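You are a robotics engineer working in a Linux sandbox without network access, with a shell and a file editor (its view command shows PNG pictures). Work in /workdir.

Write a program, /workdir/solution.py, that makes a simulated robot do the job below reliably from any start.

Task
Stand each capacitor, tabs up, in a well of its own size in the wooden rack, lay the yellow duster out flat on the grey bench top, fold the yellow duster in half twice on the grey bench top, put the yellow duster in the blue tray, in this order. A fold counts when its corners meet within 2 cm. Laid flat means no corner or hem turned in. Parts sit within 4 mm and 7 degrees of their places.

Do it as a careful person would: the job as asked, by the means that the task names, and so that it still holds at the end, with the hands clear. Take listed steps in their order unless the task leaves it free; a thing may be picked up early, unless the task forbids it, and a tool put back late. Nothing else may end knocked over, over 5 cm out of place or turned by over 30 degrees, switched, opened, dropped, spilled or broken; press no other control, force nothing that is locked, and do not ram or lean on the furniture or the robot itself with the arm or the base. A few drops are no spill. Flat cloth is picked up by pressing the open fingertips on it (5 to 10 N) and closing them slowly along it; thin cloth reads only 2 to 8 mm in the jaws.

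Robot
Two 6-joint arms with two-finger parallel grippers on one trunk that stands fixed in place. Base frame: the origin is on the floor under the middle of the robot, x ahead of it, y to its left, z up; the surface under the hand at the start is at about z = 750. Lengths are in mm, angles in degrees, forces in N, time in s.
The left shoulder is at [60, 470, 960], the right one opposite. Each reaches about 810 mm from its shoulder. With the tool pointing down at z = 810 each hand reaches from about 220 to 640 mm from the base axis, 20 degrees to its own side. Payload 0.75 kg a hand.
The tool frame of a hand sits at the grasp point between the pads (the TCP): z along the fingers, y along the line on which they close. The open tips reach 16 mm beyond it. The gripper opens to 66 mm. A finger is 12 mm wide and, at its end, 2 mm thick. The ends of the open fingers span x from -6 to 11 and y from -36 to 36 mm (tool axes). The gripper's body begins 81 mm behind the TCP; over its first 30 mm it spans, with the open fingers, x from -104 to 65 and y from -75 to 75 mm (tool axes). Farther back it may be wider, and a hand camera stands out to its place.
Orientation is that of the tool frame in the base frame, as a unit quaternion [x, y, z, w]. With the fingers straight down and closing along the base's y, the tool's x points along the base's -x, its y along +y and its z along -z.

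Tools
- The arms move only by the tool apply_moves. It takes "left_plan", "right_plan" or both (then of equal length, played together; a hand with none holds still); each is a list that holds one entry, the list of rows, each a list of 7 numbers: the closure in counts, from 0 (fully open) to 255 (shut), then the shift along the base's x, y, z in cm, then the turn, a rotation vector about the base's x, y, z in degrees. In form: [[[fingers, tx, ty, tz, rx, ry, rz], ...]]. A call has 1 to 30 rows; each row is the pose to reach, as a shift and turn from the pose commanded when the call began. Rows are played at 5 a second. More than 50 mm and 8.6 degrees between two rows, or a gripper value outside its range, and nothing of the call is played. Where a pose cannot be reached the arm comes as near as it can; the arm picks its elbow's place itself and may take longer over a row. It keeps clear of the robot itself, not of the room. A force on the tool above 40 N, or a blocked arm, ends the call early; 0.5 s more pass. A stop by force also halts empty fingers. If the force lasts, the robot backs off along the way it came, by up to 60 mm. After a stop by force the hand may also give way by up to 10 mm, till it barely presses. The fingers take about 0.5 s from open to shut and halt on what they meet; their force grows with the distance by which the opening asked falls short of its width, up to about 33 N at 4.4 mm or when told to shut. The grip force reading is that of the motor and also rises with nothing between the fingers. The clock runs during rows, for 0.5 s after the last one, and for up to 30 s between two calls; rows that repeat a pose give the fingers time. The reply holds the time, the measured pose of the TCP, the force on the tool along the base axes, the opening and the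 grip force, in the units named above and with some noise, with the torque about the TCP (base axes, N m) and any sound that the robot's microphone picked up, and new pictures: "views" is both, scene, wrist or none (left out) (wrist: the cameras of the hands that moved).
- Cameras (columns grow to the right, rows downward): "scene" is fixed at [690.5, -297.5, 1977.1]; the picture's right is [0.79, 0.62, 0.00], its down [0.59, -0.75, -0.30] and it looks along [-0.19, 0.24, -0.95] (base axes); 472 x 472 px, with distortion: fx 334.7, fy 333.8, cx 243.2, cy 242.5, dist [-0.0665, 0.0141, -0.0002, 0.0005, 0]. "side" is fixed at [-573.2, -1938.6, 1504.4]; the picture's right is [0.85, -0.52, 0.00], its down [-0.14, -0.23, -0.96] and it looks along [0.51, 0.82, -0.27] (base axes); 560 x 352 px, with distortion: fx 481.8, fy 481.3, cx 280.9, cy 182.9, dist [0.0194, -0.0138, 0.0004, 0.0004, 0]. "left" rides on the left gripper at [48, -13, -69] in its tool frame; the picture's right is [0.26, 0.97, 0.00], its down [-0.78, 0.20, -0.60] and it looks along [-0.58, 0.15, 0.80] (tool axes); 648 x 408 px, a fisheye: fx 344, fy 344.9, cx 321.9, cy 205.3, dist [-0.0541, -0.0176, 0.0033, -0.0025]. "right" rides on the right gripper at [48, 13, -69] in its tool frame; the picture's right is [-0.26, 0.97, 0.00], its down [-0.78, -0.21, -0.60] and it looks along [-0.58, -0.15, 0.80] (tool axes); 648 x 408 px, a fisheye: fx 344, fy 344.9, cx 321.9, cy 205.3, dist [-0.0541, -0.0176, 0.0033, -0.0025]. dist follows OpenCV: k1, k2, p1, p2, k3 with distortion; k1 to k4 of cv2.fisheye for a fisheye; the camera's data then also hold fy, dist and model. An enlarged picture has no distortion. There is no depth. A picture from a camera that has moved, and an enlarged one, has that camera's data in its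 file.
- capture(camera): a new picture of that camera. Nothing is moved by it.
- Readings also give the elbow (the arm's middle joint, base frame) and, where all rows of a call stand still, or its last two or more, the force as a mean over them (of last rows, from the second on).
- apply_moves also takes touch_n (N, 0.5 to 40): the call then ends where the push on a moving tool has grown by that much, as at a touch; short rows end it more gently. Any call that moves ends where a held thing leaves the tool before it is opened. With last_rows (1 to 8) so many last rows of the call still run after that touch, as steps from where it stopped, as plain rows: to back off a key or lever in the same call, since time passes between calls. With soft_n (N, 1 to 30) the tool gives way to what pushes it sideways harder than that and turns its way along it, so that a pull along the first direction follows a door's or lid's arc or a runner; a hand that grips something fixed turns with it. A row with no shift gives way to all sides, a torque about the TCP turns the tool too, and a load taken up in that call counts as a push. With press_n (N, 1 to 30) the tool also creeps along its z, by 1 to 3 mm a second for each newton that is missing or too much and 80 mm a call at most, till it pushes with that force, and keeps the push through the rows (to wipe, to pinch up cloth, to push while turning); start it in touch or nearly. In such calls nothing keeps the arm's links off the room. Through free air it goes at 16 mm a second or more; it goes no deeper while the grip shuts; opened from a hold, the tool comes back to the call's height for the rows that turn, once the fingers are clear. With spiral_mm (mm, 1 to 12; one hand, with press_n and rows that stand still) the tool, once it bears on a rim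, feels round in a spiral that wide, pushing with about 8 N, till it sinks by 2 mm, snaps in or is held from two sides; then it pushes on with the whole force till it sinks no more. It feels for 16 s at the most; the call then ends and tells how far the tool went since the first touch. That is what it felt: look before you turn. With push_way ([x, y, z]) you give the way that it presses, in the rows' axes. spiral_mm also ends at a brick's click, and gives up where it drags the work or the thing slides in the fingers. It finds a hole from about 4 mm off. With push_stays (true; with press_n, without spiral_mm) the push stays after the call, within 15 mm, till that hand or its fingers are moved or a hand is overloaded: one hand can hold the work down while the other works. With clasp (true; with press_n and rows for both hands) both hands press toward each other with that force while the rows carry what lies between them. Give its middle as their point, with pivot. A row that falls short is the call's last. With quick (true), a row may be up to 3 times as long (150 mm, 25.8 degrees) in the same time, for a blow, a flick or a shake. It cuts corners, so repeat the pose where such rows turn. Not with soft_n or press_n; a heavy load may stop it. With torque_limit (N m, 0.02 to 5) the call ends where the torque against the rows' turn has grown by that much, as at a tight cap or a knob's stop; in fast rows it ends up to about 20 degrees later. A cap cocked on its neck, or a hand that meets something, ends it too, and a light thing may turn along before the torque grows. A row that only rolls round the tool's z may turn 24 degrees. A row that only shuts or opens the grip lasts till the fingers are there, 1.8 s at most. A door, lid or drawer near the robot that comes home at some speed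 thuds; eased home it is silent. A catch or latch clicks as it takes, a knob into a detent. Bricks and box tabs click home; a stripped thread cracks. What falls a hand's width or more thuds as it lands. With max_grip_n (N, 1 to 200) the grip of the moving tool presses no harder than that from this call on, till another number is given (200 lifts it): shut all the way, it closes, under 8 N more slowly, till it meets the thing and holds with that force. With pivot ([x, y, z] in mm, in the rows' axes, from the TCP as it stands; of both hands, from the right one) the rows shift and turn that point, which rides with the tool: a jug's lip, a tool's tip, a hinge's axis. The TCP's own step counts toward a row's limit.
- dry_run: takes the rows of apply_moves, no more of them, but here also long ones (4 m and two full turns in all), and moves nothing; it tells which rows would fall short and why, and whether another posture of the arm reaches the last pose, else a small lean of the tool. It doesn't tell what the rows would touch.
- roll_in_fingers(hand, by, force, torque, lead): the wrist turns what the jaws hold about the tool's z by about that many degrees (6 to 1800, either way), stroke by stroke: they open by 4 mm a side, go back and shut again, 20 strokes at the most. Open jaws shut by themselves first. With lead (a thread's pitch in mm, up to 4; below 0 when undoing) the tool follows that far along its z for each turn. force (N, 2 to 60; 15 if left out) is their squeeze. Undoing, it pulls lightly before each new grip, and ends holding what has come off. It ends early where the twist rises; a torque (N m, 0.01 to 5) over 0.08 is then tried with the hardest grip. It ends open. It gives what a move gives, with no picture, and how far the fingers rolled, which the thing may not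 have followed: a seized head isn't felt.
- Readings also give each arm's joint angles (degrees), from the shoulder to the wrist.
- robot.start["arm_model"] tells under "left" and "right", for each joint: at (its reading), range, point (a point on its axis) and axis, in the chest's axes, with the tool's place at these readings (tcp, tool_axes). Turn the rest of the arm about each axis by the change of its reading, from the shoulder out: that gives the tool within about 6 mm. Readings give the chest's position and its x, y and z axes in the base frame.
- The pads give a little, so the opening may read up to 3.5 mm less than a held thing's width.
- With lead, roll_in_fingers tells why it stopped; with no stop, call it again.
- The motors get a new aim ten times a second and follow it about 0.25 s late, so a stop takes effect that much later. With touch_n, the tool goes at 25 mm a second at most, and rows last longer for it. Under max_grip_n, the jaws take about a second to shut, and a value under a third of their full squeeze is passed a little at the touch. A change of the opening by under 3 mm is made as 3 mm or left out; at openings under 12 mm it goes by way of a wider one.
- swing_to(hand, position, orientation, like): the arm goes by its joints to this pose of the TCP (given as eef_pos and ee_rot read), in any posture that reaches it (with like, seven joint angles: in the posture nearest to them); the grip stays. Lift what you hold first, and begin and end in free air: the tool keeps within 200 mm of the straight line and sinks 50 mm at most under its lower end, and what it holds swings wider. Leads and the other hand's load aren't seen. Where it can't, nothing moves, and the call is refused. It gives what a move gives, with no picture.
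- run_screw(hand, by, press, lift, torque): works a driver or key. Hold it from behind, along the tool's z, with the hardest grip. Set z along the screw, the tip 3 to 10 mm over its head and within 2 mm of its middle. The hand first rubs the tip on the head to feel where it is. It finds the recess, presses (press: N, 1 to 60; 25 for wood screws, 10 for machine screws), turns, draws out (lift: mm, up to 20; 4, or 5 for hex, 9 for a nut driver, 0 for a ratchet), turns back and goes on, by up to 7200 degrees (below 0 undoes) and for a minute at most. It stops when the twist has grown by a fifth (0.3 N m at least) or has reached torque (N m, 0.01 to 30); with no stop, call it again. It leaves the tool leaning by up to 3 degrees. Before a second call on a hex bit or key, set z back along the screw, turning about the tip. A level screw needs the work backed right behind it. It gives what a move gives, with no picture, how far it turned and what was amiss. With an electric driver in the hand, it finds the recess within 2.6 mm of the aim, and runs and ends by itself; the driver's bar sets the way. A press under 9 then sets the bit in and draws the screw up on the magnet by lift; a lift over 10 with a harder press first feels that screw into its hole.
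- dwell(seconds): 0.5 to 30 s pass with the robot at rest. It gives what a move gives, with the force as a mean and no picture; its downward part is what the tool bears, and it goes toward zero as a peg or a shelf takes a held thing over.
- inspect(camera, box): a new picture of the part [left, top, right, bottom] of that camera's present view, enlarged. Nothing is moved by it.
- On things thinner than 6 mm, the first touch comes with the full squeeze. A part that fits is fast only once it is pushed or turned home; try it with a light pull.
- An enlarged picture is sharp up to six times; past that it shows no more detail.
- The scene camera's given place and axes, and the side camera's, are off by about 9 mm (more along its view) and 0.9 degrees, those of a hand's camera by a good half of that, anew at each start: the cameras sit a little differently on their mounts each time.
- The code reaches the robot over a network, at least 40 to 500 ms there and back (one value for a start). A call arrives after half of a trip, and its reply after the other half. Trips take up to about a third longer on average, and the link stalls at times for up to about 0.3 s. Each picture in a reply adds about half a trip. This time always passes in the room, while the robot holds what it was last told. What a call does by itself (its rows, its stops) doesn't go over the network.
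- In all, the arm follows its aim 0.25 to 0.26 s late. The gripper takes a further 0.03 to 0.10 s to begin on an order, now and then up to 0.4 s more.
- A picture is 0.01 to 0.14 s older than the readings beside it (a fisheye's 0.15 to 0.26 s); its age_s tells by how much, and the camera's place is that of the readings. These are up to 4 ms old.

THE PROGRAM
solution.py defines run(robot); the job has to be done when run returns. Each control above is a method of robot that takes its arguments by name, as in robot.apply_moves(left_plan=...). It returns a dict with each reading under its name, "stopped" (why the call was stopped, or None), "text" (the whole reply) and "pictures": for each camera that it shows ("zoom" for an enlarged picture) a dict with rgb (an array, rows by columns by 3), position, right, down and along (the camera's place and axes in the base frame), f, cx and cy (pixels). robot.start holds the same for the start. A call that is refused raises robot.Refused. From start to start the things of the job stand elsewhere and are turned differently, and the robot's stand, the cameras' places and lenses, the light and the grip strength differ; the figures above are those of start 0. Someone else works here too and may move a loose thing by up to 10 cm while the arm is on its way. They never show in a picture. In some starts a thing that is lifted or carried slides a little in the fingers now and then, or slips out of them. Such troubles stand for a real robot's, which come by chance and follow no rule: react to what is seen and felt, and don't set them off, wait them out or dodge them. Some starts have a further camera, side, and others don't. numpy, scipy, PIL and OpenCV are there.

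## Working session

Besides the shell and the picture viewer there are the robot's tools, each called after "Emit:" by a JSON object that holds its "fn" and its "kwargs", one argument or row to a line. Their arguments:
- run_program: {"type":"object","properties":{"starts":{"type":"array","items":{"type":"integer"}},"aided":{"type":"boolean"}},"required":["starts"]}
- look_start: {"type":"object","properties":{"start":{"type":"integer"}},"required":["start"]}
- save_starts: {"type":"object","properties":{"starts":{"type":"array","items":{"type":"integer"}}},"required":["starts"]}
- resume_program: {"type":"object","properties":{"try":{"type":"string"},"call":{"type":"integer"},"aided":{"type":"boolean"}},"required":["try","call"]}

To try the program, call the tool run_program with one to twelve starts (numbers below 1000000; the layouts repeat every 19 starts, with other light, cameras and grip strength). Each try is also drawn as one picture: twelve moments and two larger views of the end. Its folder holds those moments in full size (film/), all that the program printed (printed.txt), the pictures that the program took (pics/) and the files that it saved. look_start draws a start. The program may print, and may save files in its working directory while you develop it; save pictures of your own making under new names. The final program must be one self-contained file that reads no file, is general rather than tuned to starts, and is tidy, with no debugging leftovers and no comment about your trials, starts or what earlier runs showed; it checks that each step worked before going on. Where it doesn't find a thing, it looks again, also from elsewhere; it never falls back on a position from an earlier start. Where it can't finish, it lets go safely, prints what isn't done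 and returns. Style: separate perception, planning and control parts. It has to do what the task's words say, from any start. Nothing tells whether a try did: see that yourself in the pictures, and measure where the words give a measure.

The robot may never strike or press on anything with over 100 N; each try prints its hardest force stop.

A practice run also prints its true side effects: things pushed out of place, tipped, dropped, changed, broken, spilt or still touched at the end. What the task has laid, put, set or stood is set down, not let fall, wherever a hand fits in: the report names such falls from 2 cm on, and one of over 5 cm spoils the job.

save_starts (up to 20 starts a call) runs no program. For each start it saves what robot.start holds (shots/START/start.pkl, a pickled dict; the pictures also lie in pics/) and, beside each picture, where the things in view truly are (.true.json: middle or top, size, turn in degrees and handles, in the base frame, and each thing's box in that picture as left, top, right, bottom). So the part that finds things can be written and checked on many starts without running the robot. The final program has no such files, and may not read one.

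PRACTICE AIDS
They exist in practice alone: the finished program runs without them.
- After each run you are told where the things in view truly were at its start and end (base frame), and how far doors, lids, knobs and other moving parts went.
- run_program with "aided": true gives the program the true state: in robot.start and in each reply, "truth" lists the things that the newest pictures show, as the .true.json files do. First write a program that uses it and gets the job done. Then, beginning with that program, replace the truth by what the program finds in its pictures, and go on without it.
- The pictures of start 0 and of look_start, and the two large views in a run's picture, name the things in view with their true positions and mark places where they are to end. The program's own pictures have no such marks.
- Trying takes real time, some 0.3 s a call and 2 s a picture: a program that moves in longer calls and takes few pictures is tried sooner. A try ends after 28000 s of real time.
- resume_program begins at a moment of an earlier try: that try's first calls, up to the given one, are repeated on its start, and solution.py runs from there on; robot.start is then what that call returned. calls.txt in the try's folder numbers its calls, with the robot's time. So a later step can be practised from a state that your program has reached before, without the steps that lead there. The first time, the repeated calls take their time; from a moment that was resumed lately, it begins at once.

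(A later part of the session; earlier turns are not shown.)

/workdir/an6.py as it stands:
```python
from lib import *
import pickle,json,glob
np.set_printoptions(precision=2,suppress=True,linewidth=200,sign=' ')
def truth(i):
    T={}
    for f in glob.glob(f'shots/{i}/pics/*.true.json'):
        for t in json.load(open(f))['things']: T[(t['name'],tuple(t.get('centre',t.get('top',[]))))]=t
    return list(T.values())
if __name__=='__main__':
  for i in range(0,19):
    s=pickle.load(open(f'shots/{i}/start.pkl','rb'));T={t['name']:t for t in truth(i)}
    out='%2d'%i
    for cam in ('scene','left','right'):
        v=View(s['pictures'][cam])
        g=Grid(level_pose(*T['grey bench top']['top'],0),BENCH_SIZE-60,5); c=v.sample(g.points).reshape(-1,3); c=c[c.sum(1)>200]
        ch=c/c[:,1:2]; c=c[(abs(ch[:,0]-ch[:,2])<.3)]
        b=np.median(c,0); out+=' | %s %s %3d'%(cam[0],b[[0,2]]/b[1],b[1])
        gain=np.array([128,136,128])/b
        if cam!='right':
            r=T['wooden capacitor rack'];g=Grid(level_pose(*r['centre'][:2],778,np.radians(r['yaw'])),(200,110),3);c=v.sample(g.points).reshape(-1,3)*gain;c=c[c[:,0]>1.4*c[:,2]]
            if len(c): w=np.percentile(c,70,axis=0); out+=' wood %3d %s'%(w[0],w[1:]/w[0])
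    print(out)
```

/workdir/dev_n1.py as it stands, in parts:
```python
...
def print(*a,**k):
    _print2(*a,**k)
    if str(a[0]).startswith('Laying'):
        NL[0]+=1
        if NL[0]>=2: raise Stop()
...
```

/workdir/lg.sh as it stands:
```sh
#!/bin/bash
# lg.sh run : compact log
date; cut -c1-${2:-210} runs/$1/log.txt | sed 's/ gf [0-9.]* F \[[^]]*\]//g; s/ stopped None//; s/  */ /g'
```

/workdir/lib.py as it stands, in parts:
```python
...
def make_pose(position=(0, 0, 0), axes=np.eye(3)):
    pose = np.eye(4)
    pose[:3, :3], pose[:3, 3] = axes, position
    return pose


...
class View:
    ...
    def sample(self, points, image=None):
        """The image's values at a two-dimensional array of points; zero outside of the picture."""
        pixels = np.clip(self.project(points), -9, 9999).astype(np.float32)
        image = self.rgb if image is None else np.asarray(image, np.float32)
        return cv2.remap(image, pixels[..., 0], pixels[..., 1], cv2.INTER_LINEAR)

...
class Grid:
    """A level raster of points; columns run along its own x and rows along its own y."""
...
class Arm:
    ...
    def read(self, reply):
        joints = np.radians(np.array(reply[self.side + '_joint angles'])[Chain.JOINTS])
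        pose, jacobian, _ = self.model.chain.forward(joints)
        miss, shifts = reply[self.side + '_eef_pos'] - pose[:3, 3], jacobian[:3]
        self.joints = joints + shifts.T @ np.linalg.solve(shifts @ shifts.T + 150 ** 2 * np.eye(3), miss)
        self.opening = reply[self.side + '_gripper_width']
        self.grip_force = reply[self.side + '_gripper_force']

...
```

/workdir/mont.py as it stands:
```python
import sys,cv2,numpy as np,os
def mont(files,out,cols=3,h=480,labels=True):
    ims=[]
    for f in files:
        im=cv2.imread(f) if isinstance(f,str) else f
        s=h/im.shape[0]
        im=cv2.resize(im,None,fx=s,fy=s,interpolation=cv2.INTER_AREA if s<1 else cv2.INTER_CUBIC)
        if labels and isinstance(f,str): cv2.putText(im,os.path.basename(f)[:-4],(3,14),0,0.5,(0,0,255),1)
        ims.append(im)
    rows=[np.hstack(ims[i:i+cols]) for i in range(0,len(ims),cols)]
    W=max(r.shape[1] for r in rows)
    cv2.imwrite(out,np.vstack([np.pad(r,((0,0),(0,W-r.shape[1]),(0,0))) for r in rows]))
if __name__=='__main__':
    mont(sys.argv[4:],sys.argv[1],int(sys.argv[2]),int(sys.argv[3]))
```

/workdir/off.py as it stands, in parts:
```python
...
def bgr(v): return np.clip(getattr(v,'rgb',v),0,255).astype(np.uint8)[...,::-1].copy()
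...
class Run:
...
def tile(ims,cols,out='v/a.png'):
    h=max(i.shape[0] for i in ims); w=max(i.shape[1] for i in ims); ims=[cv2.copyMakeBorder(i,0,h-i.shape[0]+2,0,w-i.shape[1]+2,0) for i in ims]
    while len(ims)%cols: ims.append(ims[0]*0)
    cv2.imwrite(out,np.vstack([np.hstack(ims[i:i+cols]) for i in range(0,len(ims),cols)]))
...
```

```bash
cd /workdir && cat > dg2.py <<'E'
import re,sys,glob
for s in sys.argv[2:]:
    L=open(f'runs/{sys.argv[1]}_start{s}/log.txt').read().split('\n')
    print('==',s)
    for i,l in enumerate(L):
        if '* raise_edge' in l:
            how='far' if any('far_corner_touches' in x and 'None' not in x for x in L[i-8:i]) else 'diag'
            t=re.search(r'call (\d+) (\[\[.*\]\]) (.*)',l); c=eval(t.group(2))
            out=[]
            for x in L[i+1:i+14]:
                if 'look_at_duster' in x and 'truth' in x:
                    m=re.search(r'call (\d+).*area (\S+) frame (\[.*?\]).*truth (\[\[.*\]\])',x); out.append((m.group(1),m.group(2),m.group(3),sorted(eval(m.group(4)))))
                if 'lies_flat' in x: out.append(x.split()[-1]); break
                if 'Taking' in x: out.append(x); break
            print(t.group(1),how,'hang',sorted(c,key=lambda p:p[2]),re.sub(r'[LR]\[.*?\]','',t.group(3)))
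            for o in out[-2:]: print('        ',o)
E
python3 dg2.py 118 0 2 7 8 9 11 13 17 | cut -c1-200 | paste - - - 2>/dev/null | head -0; python3 dg2.py 118 0 2 7 8 9 11 13 17 | tr -d "'" | sed 's/, /,/g' | awk '/^ /{printf "%s", " "$0; next}{printf "\n%s",$0}' | sed 's/  */ /g'
```

```text
== 0
313 diag hang [[195,-83,777],[269,191,782],[268,-70,1130],[284,143,1136]] 2.0 1.7 (331,117.1,[400,299],[[252,177,751],[259,-115,754],[647,190,751],[648,-107,751]]) True
492 diag hang [[208,-84,774],[278,195,794],[267,-67,1139],[283,132,1146]] 2.0 2.0 (510,115.3,[400,298],[[258,-101,751],[264,193,751],[643,-111,753],[660,180,751]]) True
== 2
542 diag hang [[260,-64,779],[177,116,797],[267,-64,1132],[263,145,1140]] 2.6 2.2 (560,112.8,[402,296],[[241,-86,751],[254,208,751],[627,-119,752],[636,173,751]]) True
== 7
425 diag hang [[290,136,758],[312,-94,792],[274,156,1115],[271,-59,1149]] 2.3 2.2 (443,108.1,[396,299],[[245,163,751],[307,-116,751],[629,173,751],[649,-112,751]]) False
516 diag hang [[274,122,763],[278,-92,795],[271,-38,1140],[274,136,1144]] 2.0 2.3 (534,112.2,[397,298],[[252,174,752],[257,-124,751],[645,-78,751],[648,178,751]]) False
631 diag hang [[244,-81,762],[248,197,787],[268,-92,1125],[280,138,1136]] 2.0 1.8 (649,116.4,[396,299],[[242,-103,752],[253,191,752],[639,-111,753],[646,179,751]]) True
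810 diag hang [[277,167,768],[285,-107,780],[280,-67,1133],[281,142,1135]] 1.4 1.8 (828,115.4,[399,299],[[242,-98,736],[254,191,756],[628,-126,752],[643,166,758]]) False
== 8
328 diag hang [[258,173,776],[297,-94,798],[269,137,1145],[249,-68,1165]] 1.9 1.6 (346,113.3,[395,298],[[237,187,751],[245,-108,751],[621,-119,761],[632,167,751]]) False
357 far hang [[264,176,784],[254,-111,790],[252,139,1135],[264,-74,1152]] 2.5 2.2 (375,115.4,[399,297],[[235,-106,751],[238,188,751],[625,176,751],[627,-116,754]]) True
575 diag hang [[236,182,775],[270,-84,775],[266,132,1139],[263,-60,1144]] 1.9 2.2 (593,114.0,[397,298],[[242,181,758],[286,-81,751],[628,-121,751],[634,170,756]]) False
659 diag hang [[258,-97,778],[264,171,792],[253,139,1139],[265,-72,1147]] 1.9 2.2 (677,101.9,[387,299],[[278,164,761],[286,-85,751],[618,188,755],[633,-101,751]]) False
688 far hang [[281,178,791],[294,-74,793],[254,-63,1149],[272,131,1153]] 2.5 1.6 (706,99.1,[378,295],[[280,175,762],[287,-73,751],[606,184,771],[628,-103,752]]) False
1013 diag hang [[256,-98,766],[301,150,789],[264,-75,1148],[259,127,1154]] 1.9 3.7 (1032,113.5,[395,296],[[237,-117,757],[266,173,751],[631,-115,752],[631,174,751]]) False
1043 far hang [[227,-98,770],[271,183,793],[254,-74,1135],[267,137,1148]] 1.9 2.2 (1061,115.8,[395,298],[[237,-114,757],[239,179,751],[626,182,751],[631,-110,752]]) True
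== 9
519 diag hang [[297,158,768],[285,-106,774],[275,-78,1144],[279,131,1154]] 1.8 2.4 (537,116.3,[400,297],[[255,-104,751],[264,192,753],[648,-110,759],[660,179,751]]) True
== 11
298 diag hang [[255,148,763],[308,-120,782],[266,129,1149],[271,-63,1153]] 2.0 2.0 (316,97.5,[399,272],[[246,157,751],[334,-113,751],[623,-109,753],[642,154,751]]) False
382 diag hang [[267,-82,769],[267,197,804],[268,-61,1136],[260,128,1153]] 2.3 1.6 (400,114.2,[403,298],[[240,-102,753],[307,172,751],[631,-115,758],[643,173,751]]) False
411 far hang [[236,-92,760],[277,172,792],[261,125,1133],[246,-83,1133]] 2.7 1.6 (429,113.1,[400,300],[[237,-114,753],[265,178,751],[627,187,751],[631,-106,751]]) False
== 13
403 diag hang [[304,-91,790],[298,169,803],[274,137,1126],[283,-79,1136]] 1.9 2.7 (421,111.8,[396,297],[[262,-113,757],[286,179,751],[622,-119,751],[665,157,751]]) False
== 17
301 diag hang [[231,-103,783],[226,158,823],[269,-66,1142],[261,129,1155]] 1.7 2.5 (319,102.8,[393,296],[[243,-97,751],[285,196,751],[639,-102,751],[641,157,751]]) False
385 diag hang [[179,-60,793],[294,171,826],[260,-76,1131],[268,140,1150]] 1.9 1.9 (403,97.2,[386,295],[[253,-109,756],[290,184,751],[631,-94,755],[642,184,764]]) False
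486 diag hang [[211,-120,790],[280,157,790],[263,-68,1136],[257,130,1157]] 2.1 2.9 (504,113.8,[399,297],[[253,-120,761],[294,128,751],[634,-107,755],[638,188,751]]) False
515 far hang [[215,-89,766],[277,180,793],[245,-65,1128],[267,134,1143]] 2.1 1.7 (533,116.4,[397,297],[[234,183,751],[240,-109,763],[618,-112,751],[631,182,752]]) True
```

```bash
cd /workdir && for s in 2 7 8 9 17; do echo "== $s"; ./lg.sh 118_start$s 400 | grep -E "# fold_away|# shut|# fold_right|# draw|near_width|lies_halved|lies_quart|Laying|low L|grip_ridge|gathered" | sed 's/, /,/g; s/ top $//; s/ call [0-9]* t [0-9.]*//' | cut -c1-150; done
```

```text
== 2
 gathered L[446,169,756] 2.6 R[435,-81,756] 2.2
 # fold_away x [239,254,241,248] y [-126,167,199,-96] z [783,766,788,766] spread 325 2.6 2.2
 # fold_away x [307,296,310,295] y [-125,173,197,-99] z [751,753,754,751] spread 322 2.2 2.2
 lies_halved False
Laying the duster out anew: its outline is not as it should be.
== 7
 gathered L[450,165,754] 2.3 R[443,-91,758] 2.3
 # fold_away x [248,263,267,262] y [-114,179,178,-107] z [767,763,764,768] spread 293 2.3 2.3
 # fold_away x [291,296,299,296] y [-113,183,185,-107] z [752,755,753,751] spread 298 2.3 2.2
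 lies_halved True
 near_width 296.0
 near_width 279.0
 near_width 270.0
 low L[467,42,768] 44.1 R[302,35,767] 53.0
 # shut x [286,292,297,293] y [-92,168,175,-96] z [754,754,752,751] spread 271 44.1 2.2
 # shut x [288,297,302,296] y [-92,169,175,-97] z [756,754,752,751] spread 272 2.6 2.2
 grip_ridge L[467,43,768] 2.6 R[303,38,773] 2.2
 # fold_rightward x [276,284,362,433] y [138,180,166,49] z [777,785,751,753] spread 201 2.6 2.2
 # fold_rightward x [294,304,377,440] y [100,136,154,19] z [751,759,751,751] spread 180 2.7 2.2
 lies_quartered False
Laying the duster out anew: its outline is not as it should be.
== 8
 gathered L[437,157,758] 2.5 R[437,-92,768] 2.2
 # fold_away x [266,269,260,255] y [-110,176,194,-100] z [772,774,786,774] spread 304 2.5 1.9
 # fold_away x [312,320,320,321] y [-112,182,196,-100] z [751,751,751,753] spread 308 2.2 1.9
 lies_halved False
Laying the duster out anew: its outline is not as it should be.
 gathered L[435,158,758] 2.5 R[435,-100,758] 2.5
 # fold_away x [259,265,251,265] y [193,-98,-111,179] z [788,769,770,777] spread 305 2.5 2.5
 # fold_away x [329,311,297,310] y [192,-98,-109,185] z [751,753,757,751] spread 303 2.5 2.5
 lies_halved False
Laying the duster out anew: its outline is not as it should be.
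== 9
 gathered L[463,165,756] 2.4 R[455,-89,759] 2.4
 # fold_away x [269,257,253,265] y [182,-108,-117,178] z [769,771,771,768] spread 299 2.4 2.4
 # fold_away x [301,292,291,293] y [187,-108,-115,184] z [751,751,752,754] spread 302 2.4 2.4
 lies_halved True
 near_width 300.0
 near_width 274.0
 low L[470,40,761] 43.8 R[306,35,763] 53.5
 # shut x [295,288,286,289] y [168,-92,-95,167] z [751,751,753,755] spread 263 43.8 5.2
 # shut x [298,289,287,293] y [169,-92,-95,168] z [751,751,753,754] spread 264 3.5 5.2
 grip_ridge L[471,38,764] 3.5 R[306,37,764] 5.2
 # fold_rightward x [290,288,284,287] y [164,158,149,169] z [765,764,766,777] spread 23 3.1 4.9
 # fold_rightward x [299,297,287,297] y [147,146,127,143] z [752,751,754,756] spread 23 3.1 4.9
 lies_quartered True
 gathered L[260,500,1025] 30.1 R[390,3,764] 3.8
 # draw_into_tray x [354,352,348,351] y [-160,-158,-167,-167] z [758,756,756,761] spread 10 30.1 3.5
 lies_quartered True
== 17
 gathered L[436,166,756] 2.3 R[429,-93,754] 2.3
 # fold_away x [268,259,247,267] y [183,-108,-111,175] z [768,773,769,773] spread 295 2.3 2.3
 # fold_away x [299,300,292,310] y [185,-111,-110,173] z [751,756,765,754] spread 296 2.3 2.3
 lies_halved True
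 near_width 296.0
 near_width 272.0
 low L[466,43,762] 44.3 R[301,35,762] 53.6
 # shut x [286,294,287,284] y [164,-96,-94,162] z [751,754,765,752] spread 260 44.3 4.2
 # shut x [289,297,290,287] y [166,-95,-94,164] z [751,755,766,752] spread 261 3.2 4.2
 grip_ridge L[466,42,763] 3.2 R[300,36,765] 4.2
 # fold_rightward x [280,288,280,282] y [168,157,141,169] z [774,769,772,793] spread 35 3.2 3.8
 # fold_rightward x [288,293,283,287] y [142,143,133,137] z [754,754,751,757] spread 14 3.2 3.6
 lies_quartered True
 gathered L[260,499,1025] 30.2 R[387,4,757] 4.6
 # draw_into_tray x [303,308,299,304] y [-175,-175,-181,-178] z [758,758,755,760] spread 11 30.2 4.6
 lies_quartered True
```

```bash
cd /workdir && z(){ ls runs/118_start$1/pics/*zoom.png | awk -F/ -v c=$2 '{split($NF,a,"_"); if (a[1]+0<=c) l=$0} END{print l}'; }; python3 mont.py v/a.png 5 330 $(z 7 443) $(z 7 534) $(z 7 828) $(z 8 346) $(z 8 593) $(z 8 677) $(z 8 706) $(z 8 1032) $(z 11 316) $(z 11 400) $(z 11 429) $(z 13 421) $(z 17 319) $(z 17 403) $(z 17 504); python3 mont.py v/b.png 4 380 $(z 4 246) $(z 6 271) $(z 6 304) $(z 13 520) $(z 7 922) $(z 2 354) $(z 11 711) $(z 0 299)
```

```text
(no output)
```

View /workdir/v/a.png

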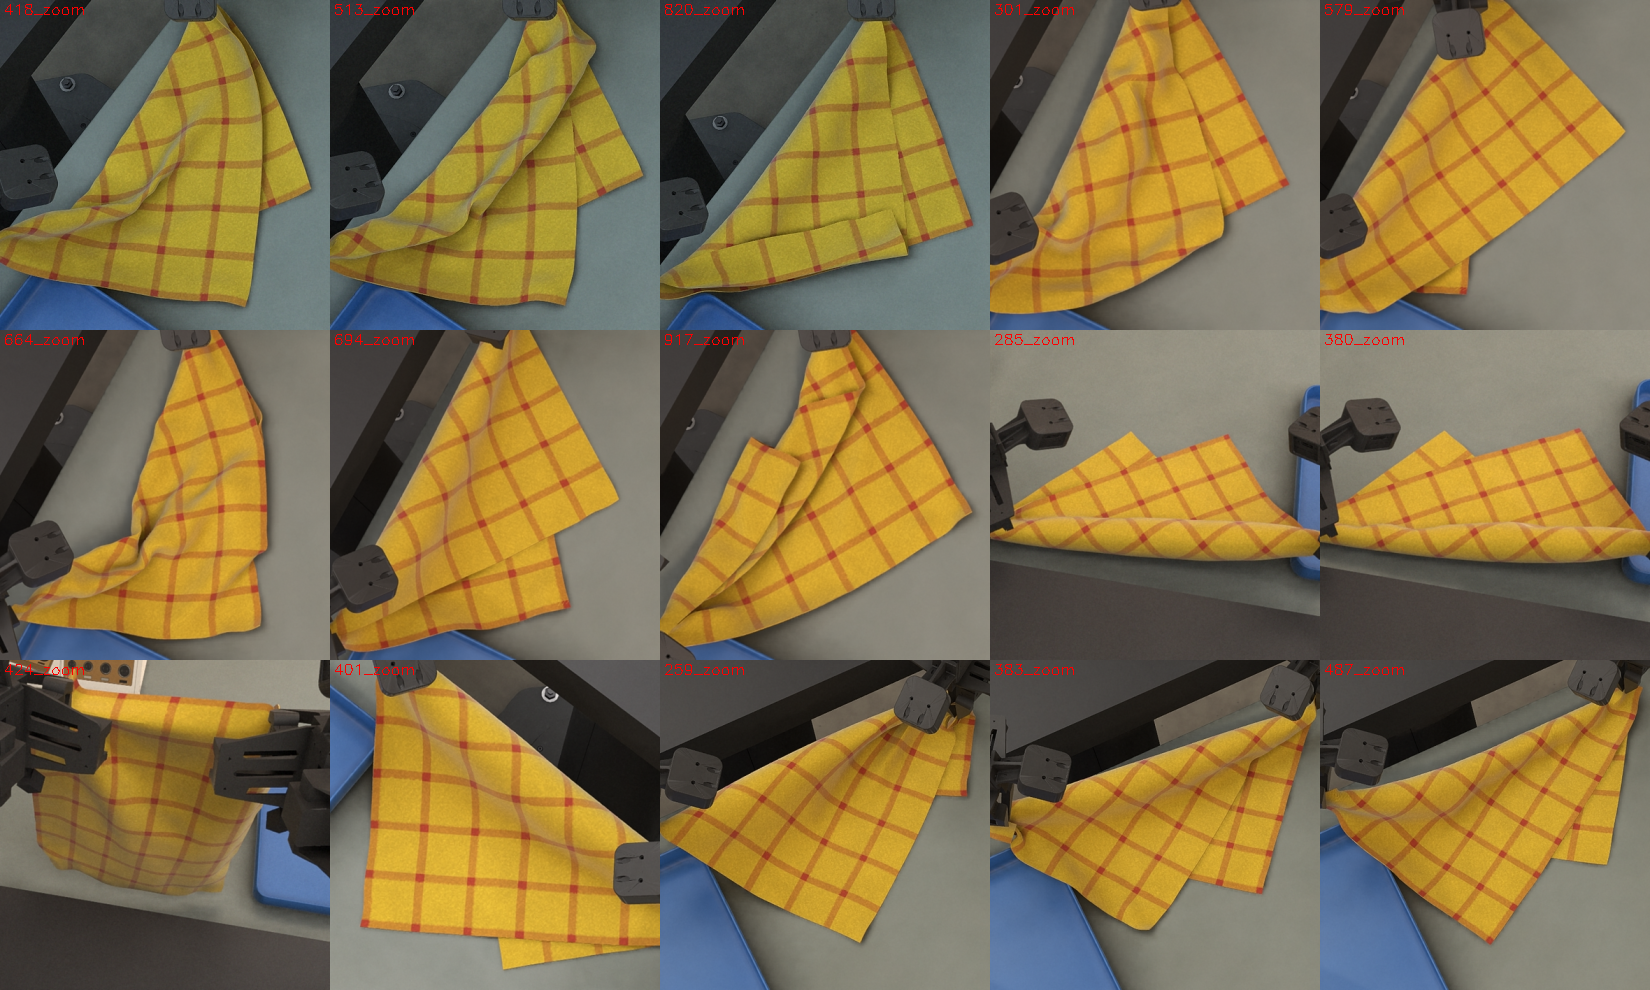

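View /workdir/v/b.png

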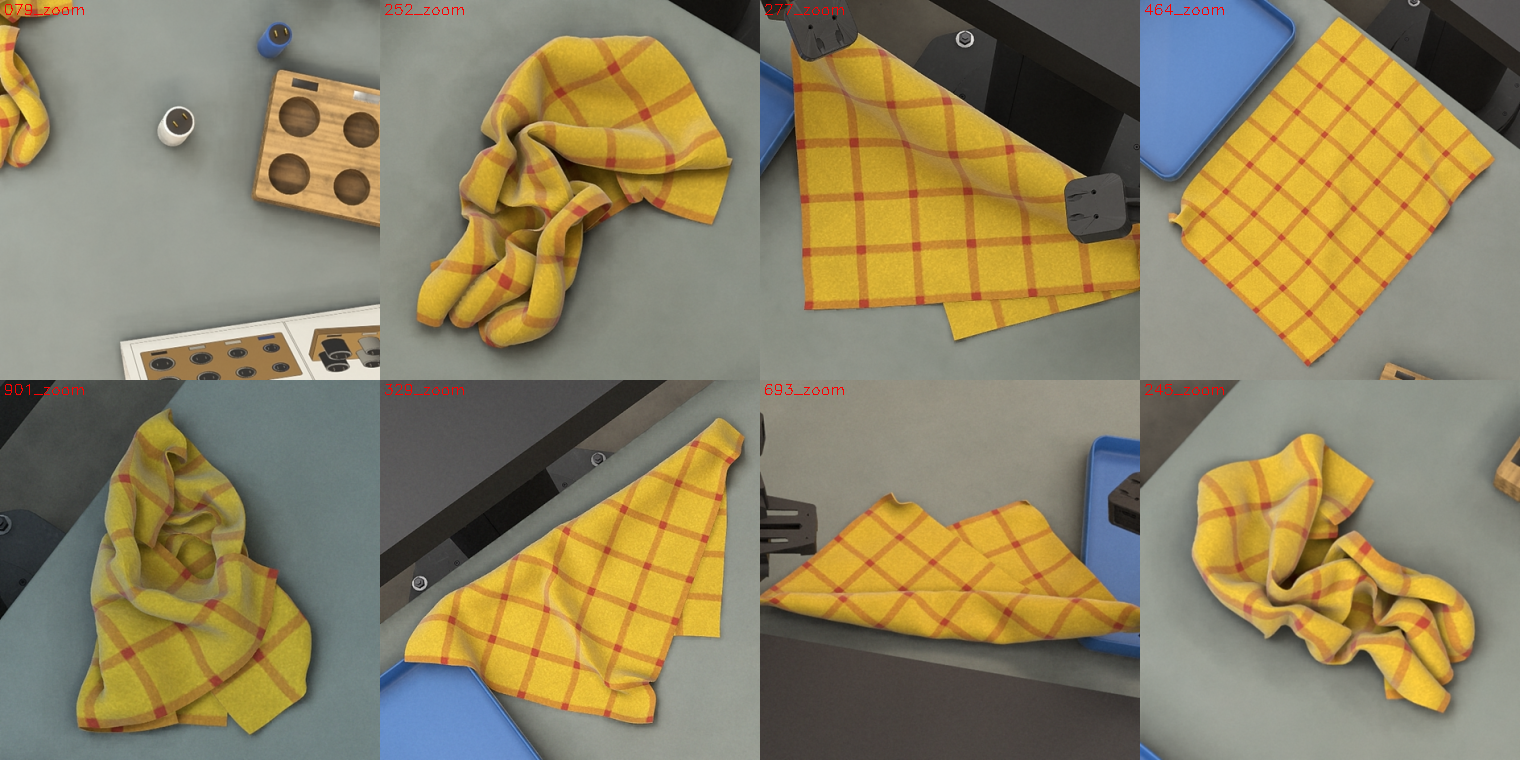

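```bash
cd /workdir && ls runs/118_start7 | head -30; sed -n 438,446p runs/118_start7/calls.txt | cut -c1-200; ls runs/118_start7/pics | sed -n 1,8p; cat runs/118_start7/pics/418_zoom.json | cut -c1-600; cat off.py | head -60
```

```text
01_take_by_short_edge.pkl
02_take_by_short_edge.pkl
03_take_by_short_edge.pkl
04_lay_out_flat.pkl
05_fold_away.pkl
06_fold_rightward.pkl
07_take_by_short_edge.pkl
calls.txt
end.pkl
film
film.png
log.txt
pics
printed.txt
racked.pkl
solution.py
surveyed.pkl
z0694_low.png
z0699_grip_ridge.png
438 736.1 s apply_moves
439 738.0 s apply_moves
440 740.1 s apply_moves
441 744.4 s apply_moves
442 744.5 s capture
443 744.8 s inspect
444 748.9 s apply_moves
445 750.9 s apply_moves
446 752.2 s apply_moves
000_left.json
000_left.png
000_right.json
000_right.png
000_scene.json
000_scene.png
000_side.json
000_side.png
{"position": [742.4, -247.9, 1956.1], "right": [0.8339, 0.5519, 0.0], "down": [0.5341, -0.8071, -0.2516], "along": [-0.1389, 0.2098, -0.9678], "f": 1774.2, "cx": 539.0, "cy": 379.3, "age_s": 0.119}
from lib import *
exec(open('/workdir/dev_common.py').read())
from an6 import truth
from mont import mont
def bgr(v): return np.clip(getattr(v,'rgb',v),0,255).astype(np.uint8)[...,::-1].copy()
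def dots(im,v,pts,c=(0,0,255),s=1):
    for p in v.project(pts).reshape(-1,2): cv2.circle(im,(int(round((p[0]+.5)*s*8-4)),int(round((p[1]+.5)*s*8-4))),6,c,-1,cv2.LINE_AA,3)
import json,glob,sys
def pic(f):
    d=json.load(open(f[:-4]+'.json')); d['rgb']=cv2.imread(f)[...,::-1]; return d
class Run:
    def __init__(s,run,state='racked',frm=None):
        s.dir='runs/'+run; s.rig,s.E=load_state(None,f'runs/{frm or run}/{state}.pkl'); s.room=s.E['room']
        s.files=sorted(glob.glob(s.dir+'/pics/*.png'),key=lambda f:int(f.split('/')[-1].split('_')[0]))
        s.calls=[l.split() for l in open(s.dir+'/calls.txt')]
        pc=[int(c[0]) for c in s.calls if c[-1] in('capture','inspect')]
        fs=[f for f in s.files if int(f.split('/')[-1].split('_')[0])>0]
        s.bycall=dict(zip(pc[-len(fs):],fs))
    def view(s,f,opening=66):
        if isinstance(f,int): f=s.bycall[f]
        v=View(pic(f)); nm=f.split('_')[-1][:-4]; rig=s.rig
        if nm=='side': return v
        if np.linalg.norm(v.position-rig.scene_given[:3,3])<5:
            v.rgb*=GREY/bench_colour(v,rig.scene_colour); v=v.placed(rig.scene_pose@inverse(rig.scene_given)@v.pose); v.hidden=np.zeros(v.rgb.shape[:2],bool); v.side='scene'; return v
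        arm=getattr(rig,nm); v.rgb*=GREY/bench_colour(v,arm.bench_colour)
        q=arm.model.chain.direct(v.pose@inverse(arm.model.mount)); tool=arm.model.tool(q); v=v.placed(tool@arm.model.seat); v.tool=tool; v.hidden=hidden_by_fingers(v,tool,opening); v.side=nm
        return v
    def views(s,last,n): return [s.view(c) for c in sorted(c for c in s.bycall if c<=last)[-n:]]

def draw_fp(fp,cs=None,h=420):
    im=bgr(fp.rgb); im[~fp.seen]=(90,0,90)
    for o in fp.outlines: cv2.polylines(im,[fp.grid.cell(o).round().astype(np.int32)],True,(255,0,0),1)
    for c in (fp.corners() if cs is None else cs):
        p=tuple(fp.grid.cell(c.point).round().astype(int).tolist())
        for s in c.sides: cv2.line(im,p,tuple(fp.grid.cell(c.point+30*s).round().astype(int).tolist()),(0,255,0) if c.true else (0,0,255),2)
    im=np.ascontiguousarray(im.transpose(1,0,2)[::-1,::-1]); k=h/im.shape[0]; H,W=im.shape[:2]; im=cv2.resize(im,None,fx=k,fy=k,interpolation=cv2.INTER_AREA)
    for c in (fp.corners() if cs is None else cs):
        x,y=fp.grid.cell(c.point); cv2.putText(im,'%.2f'%c.likeness,(int((W-y)*k)-15,int((H-x)*k)-5),0,.45,(255,255,255),1,cv2.LINE_AA)
    return im
def tile(ims,cols,out='v/a.png'):
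    h=max(i.shape[0] for i in ims); w=max(i.shape[1] for i in ims); ims=[cv2.copyMakeBorder(i,0,h-i.shape[0]+2,0,w-i.shape[1]+2,0) for i in ims]
    while len(ims)%cols: ims.append(ims[0]*0)
    cv2.imwrite(out,np.vstack([np.hstack(ims[i:i+cols]) for i in range(0,len(ims),cols)]))
def scene_view(f,rig):
    v=View(pic(f)); v.rgb*=GREY/bench_colour(v,rig.scene_colour); return v.placed(rig.scene_pose@inverse(rig.scene_given)@v.pose)
```

```bash
cd /workdir && cat > fpm.py <<'E'
# fpm.py out cols run start:call ... -> rectified top views (x up, y left)
from off import *
out,cols,run=sys.argv[1:4]; ims=[]; RR={}
for a in sys.argv[4:]:
    s,c=a.split(':'); r=RR.setdefault(s,None) or Run(f'{run}_start{s}'); RR[s]=r
    cs=sorted(k for k in r.bycall if k<=int(c))[::-1]
    v=next(v for v in map(r.view,cs[:5]) if v.side=='scene')
    g=Grid(make_pose((430,30,751.5)),(520,460),1.0); im=bgr(v.sample(g.points,v.rgb))
    im=np.ascontiguousarray(im.transpose(1,0,2)[::-1,::-1]); im=cv2.resize(im,None,fx=.7,fy=.7,interpolation=cv2.INTER_AREA)
    cv2.putText(im,a,(4,16),0,.55,(255,255,255),2); ims.append(im)
tile(ims,int(cols),out)
E
python3 fpm.py v/a.png 5 118 7:443 7:534 7:828 8:346 8:593 8:677 8:706 8:1032 11:316 11:400 11:429 13:421 17:319 17:403 17:504;  python3 fpm.py v/b.png 4 118 4:246 6:271 6:304 13:520 7:922 2:354 11:711 0:299
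```

```text
(no output)
```

View /workdir/v/a.png

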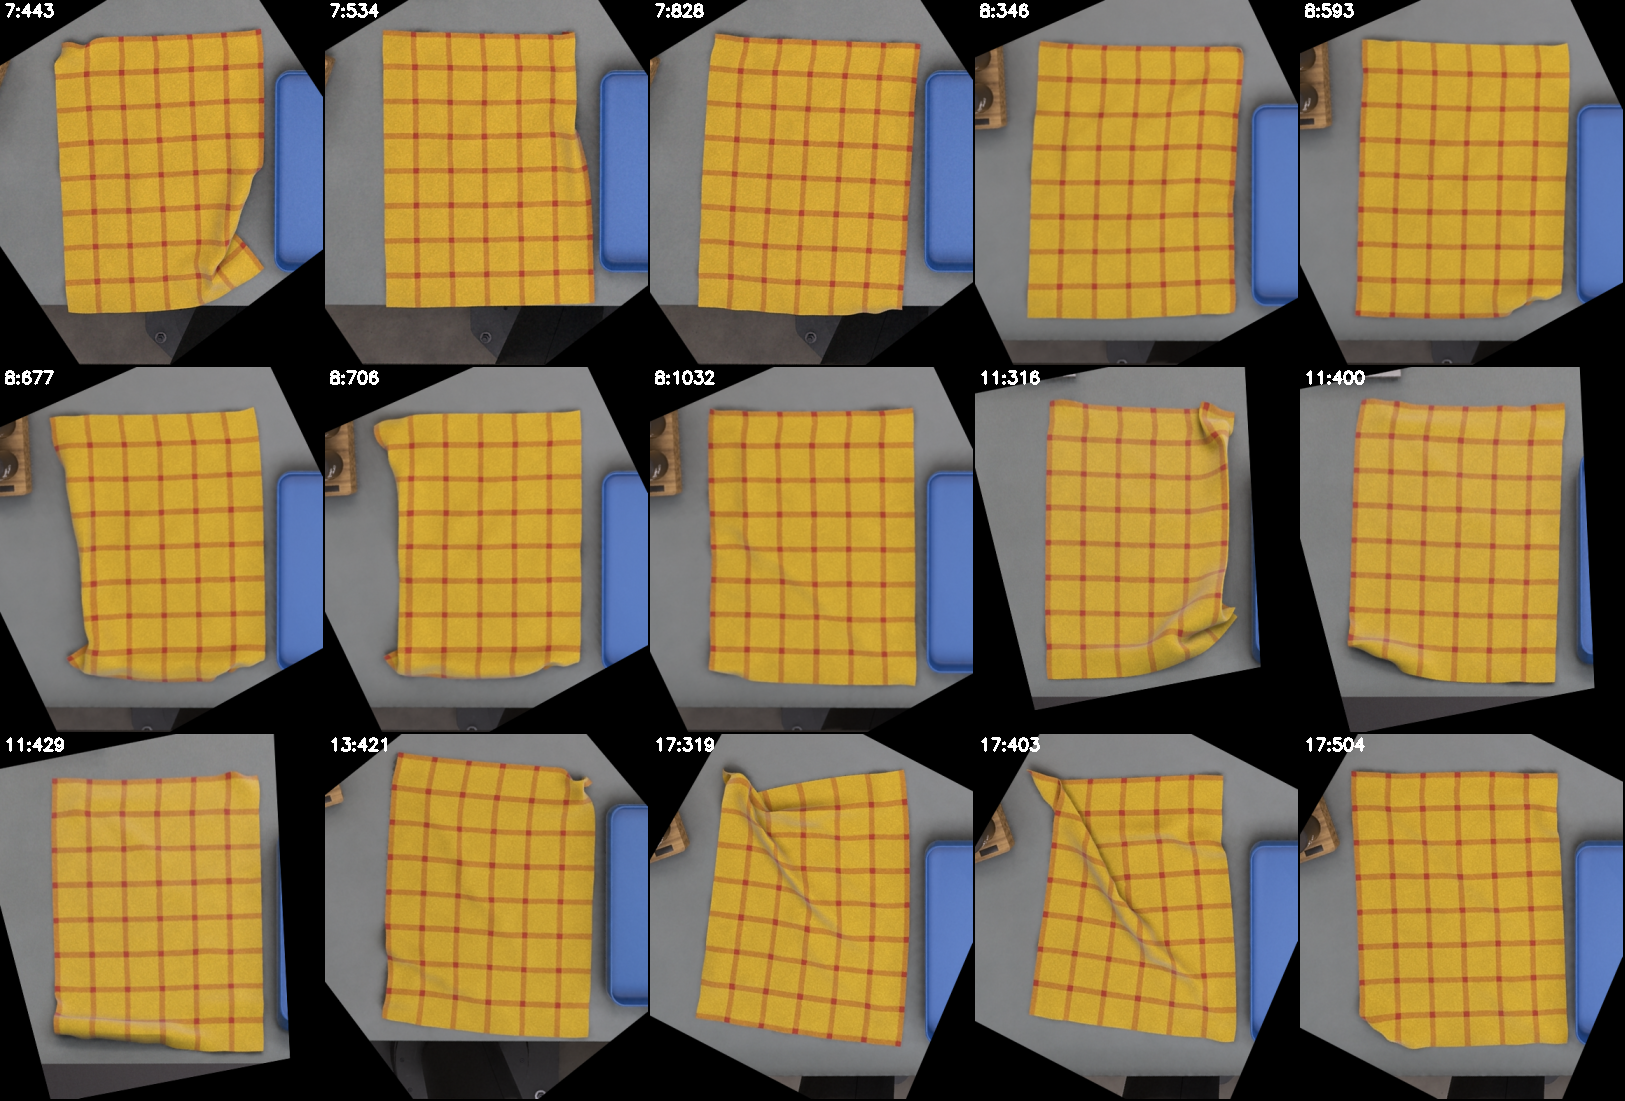

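View /workdir/v/b.png

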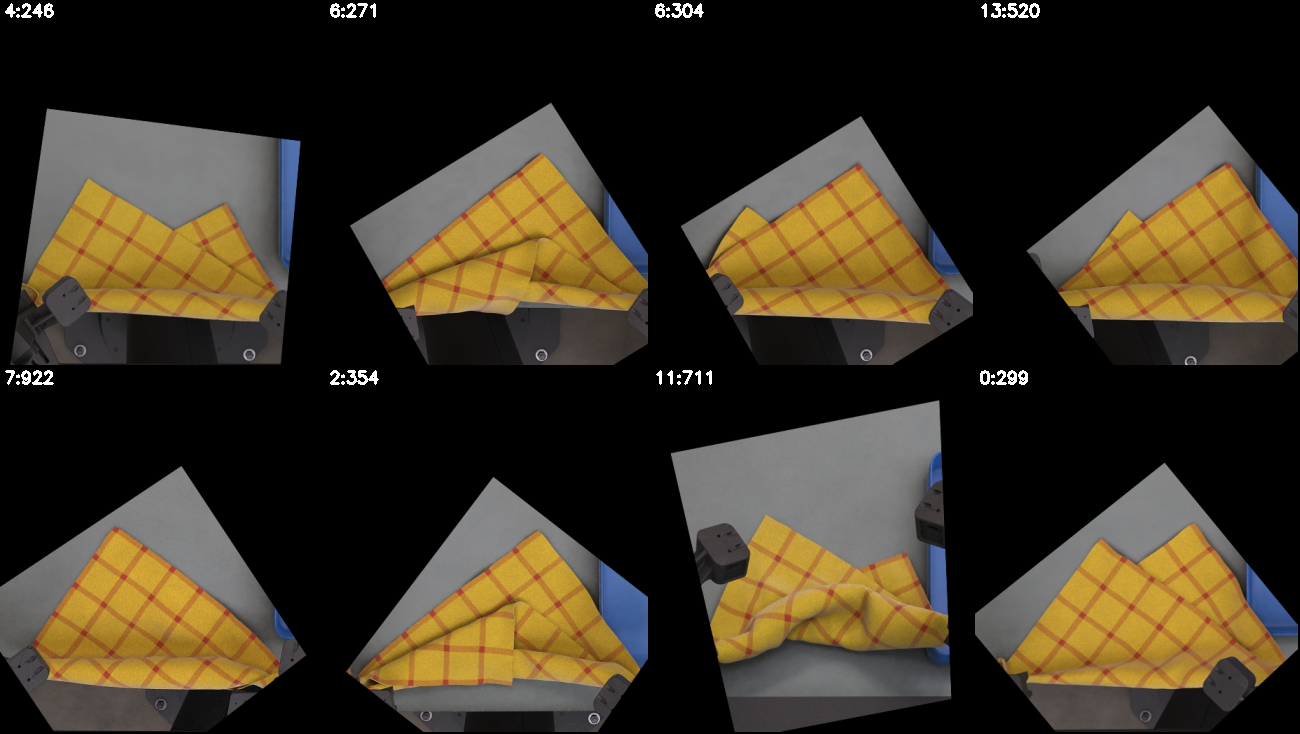

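```bash
cd /workdir && ./lg.sh 118_start15 260 | grep -vE "sight_standing|stand_in_well|follow_f" | sed -n '2,6p;17,34p'; echo ....; ./lg.sh 118_start12 260 | sed -n '26,62p' | grep -v follow_f
```

```text
 photograph_rack call 18 t 24.0 (4, 4)
 calibrate call 18 t 24.0 (array([ 534.82, 408.67]), array([ 1, 1, 1, 1, 1]))
 photograph_rack call 31 t 46.0 (6, 6)
 calibrate call 31 t 46.0 (array([ 535.15, 409.57]), array([ 1, 1, 1, 1, 1, 1, 1, 1, 1, 1, 1]))
 photograph_rack call 53 t 77.7 (7, 7)
 next_transfer call 105 t 180.4 ('black', 7.0, 0.0, -20.0)
 carry_capacitor call 113 t 195.2 black slide [ 0. 0. 0.] (np.True_, True) rack [ 535.69 409.1 ] -92.3 op 38.2
 next_transfer call 118 t 205.8 ('blue', 0.0, 0.0, -10.0)
 carry_capacitor call 125 t 220.7 blue slide [ 0. 0. 0.] (np.True_, True) rack [ 535.16 409.04] -92.2 op 23.0
 next_transfer call 131 t 233.3 ('white', 3.0, 0.0, 0.0)
 carry_capacitor call 138 t 246.4 white slide [ 0. 0. 0.] (np.True_, True) rack [ 535.41 409.04] -92.3 op 28.1
 next_transfer call 144 t 258.3 None
 next_shift call 144 t 258.3 silver
 shift_capacitor call 156 t 297.4 
 list_capacitors call 174 t 319.7 [('white', 514, 443, 3), ('black', 567, 321, 6), ('white', 572, 441, 2), ('black', 509, 324, 7), ('blue', 574, 495, 0), ('silver', 570, 383, 4), ('silver', 342, 403, None), ('blue', 545, 604, None)]
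 scout call 174 t 319.7 
 next_transfer call 174 t 319.7 ('silver', 5.0, 0.0, -10.0)
 carry_capacitor call 181 t 338.7 silver slide [ 0. 0. 0.] (np.True_, True) rack [ 535.44 408.88] -92.3 op 33.5
 next_transfer call 189 t 353.3 None
 next_shift call 189 t 353.3 None
 list_capacitors call 207 t 376.0 [('white', 572, 441, 2), ('black', 567, 321, 6), ('white', 514, 443, 3), ('black', 509, 323, 7), ('silver', 570, 383, 4), ('blue', 574, 495, 0), ('silver', 512, 385, 5), ('blue', 545, 604, None)]
 scout call 207 t 376.0 
 next_transfer call 207 t 376.0 None
....
 next_transfer call 133 t 245.2 ('white', 2.0, 0.0, -20.0)
 sight_standing call 135 t 248.2 white [ 425. 188.5 750. ] -> [ 425.05 188.47 750.09]
 carry_capacitor call 140 t 259.2 white slide [ 0. 0. 0.] (np.True_, True) rack [ 534.1 356.88] -83.8 op 28.1
 stand_in_well call 147 t 273.5 
 next_transfer call 147 t 273.5 ('silver', 5.0, -12.0, -40.0)
 sight_standing call 149 t 277.1 silver [ 458. 554.5 750. ] -> [ 457.43 553.26 750.06]
 carry_capacitor call 155 t 288.9 silver slide [ -6.91 -16.67 5. ] (np.False_, True) rack [ 534.19 356.63] -83.8 op 33.1
 carry_capacitor TROUBLE stopped in row 4 (left hand): the held thing left the tool; the commanded pose is now the measured one call 156 t 292.1
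 stand_in_well TROUBLE stopped in row 4 (left hand): the held thing left the tool; the commanded pose is now the measured one call 156 t 292.1
Looking again: stopped in row 4 (left hand): the held thing left the tool; the commanded pose is now the measured one.
 list_capacitors call 177 t 322.3 [('white', 566, 394, 2), ('black', 579, 274, 6), ('blue', 560, 447, 0), ('silver', 572, 336, 4), ('white', 314, 484, None), ('black', 326, 222, None), ('blue', 516, 598, None), ('silver', 548, 282, None)]
 scout call 177 t 322.3 
 next_transfer call 177 t 322.3 ('white', 3.0, 0.0, 0.0)
 sight_standing call 179 t 335.8 white [ 314. 484. 750.] -> [ 314.31 483.83 749.99]
 carry_capacitor call 185 t 347.4 white slide [ 0. 0. 0.] (np.True_, True) rack [ 534.26 356.67] -83.8 op 28.4
 stand_in_well call 191 t 359.9 
 next_transfer call 191 t 359.9 None
 next_shift call 191 t 359.9 black
 shift_capacitor call 202 t 389.8 
 list_capacitors call 220 t 414.3 [('white', 566, 394, 2), ('white', 508, 388, 3), ('black', 579, 275, 6), ('blue', 560, 447, 0), ('silver', 572, 336, 4), ('black', 341, 402, None), ('blue', 516, 598, None), ('silver', 546, 284, None)]
 scout call 220 t 414.3 
 next_transfer call 220 t 414.3 None
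 next_shift call 220 t 414.3 black
 shift_capacitor call 231 t 449.1 
 list_capacitors call 249 t 474.3 [('white', 508, 388, 3), ('white', 566, 394, 2), ('black', 579, 275, 6), ('blue', 560, 447, 0), ('silver', 572, 336, 4), ('black', 340, 402, None), ('blue', 518, 598, None), ('silver', 548, 281, None)]
 scout call 249 t 474.3 
 next_transfer call 249 t 474.3 None
 next_shift call 249 t 474.3 black
 shift_capacitor call 260 t 510.0 
 list_capacitors call 278 t 534.4 [('white', 508, 388, 3), ('white', 566, 394, 2), ('black', 579, 275, 6), ('blue', 560, 447, 0), ('silver', 572, 336, 4), ('black', 338, 400, None), ('blue', 516, 598, None), ('silver', 546, 284, None)]
 scout call 278 t 534.4 
 next_transfer call 278 t 534.4 None
 next_shift call 278 t 534.4 black
```

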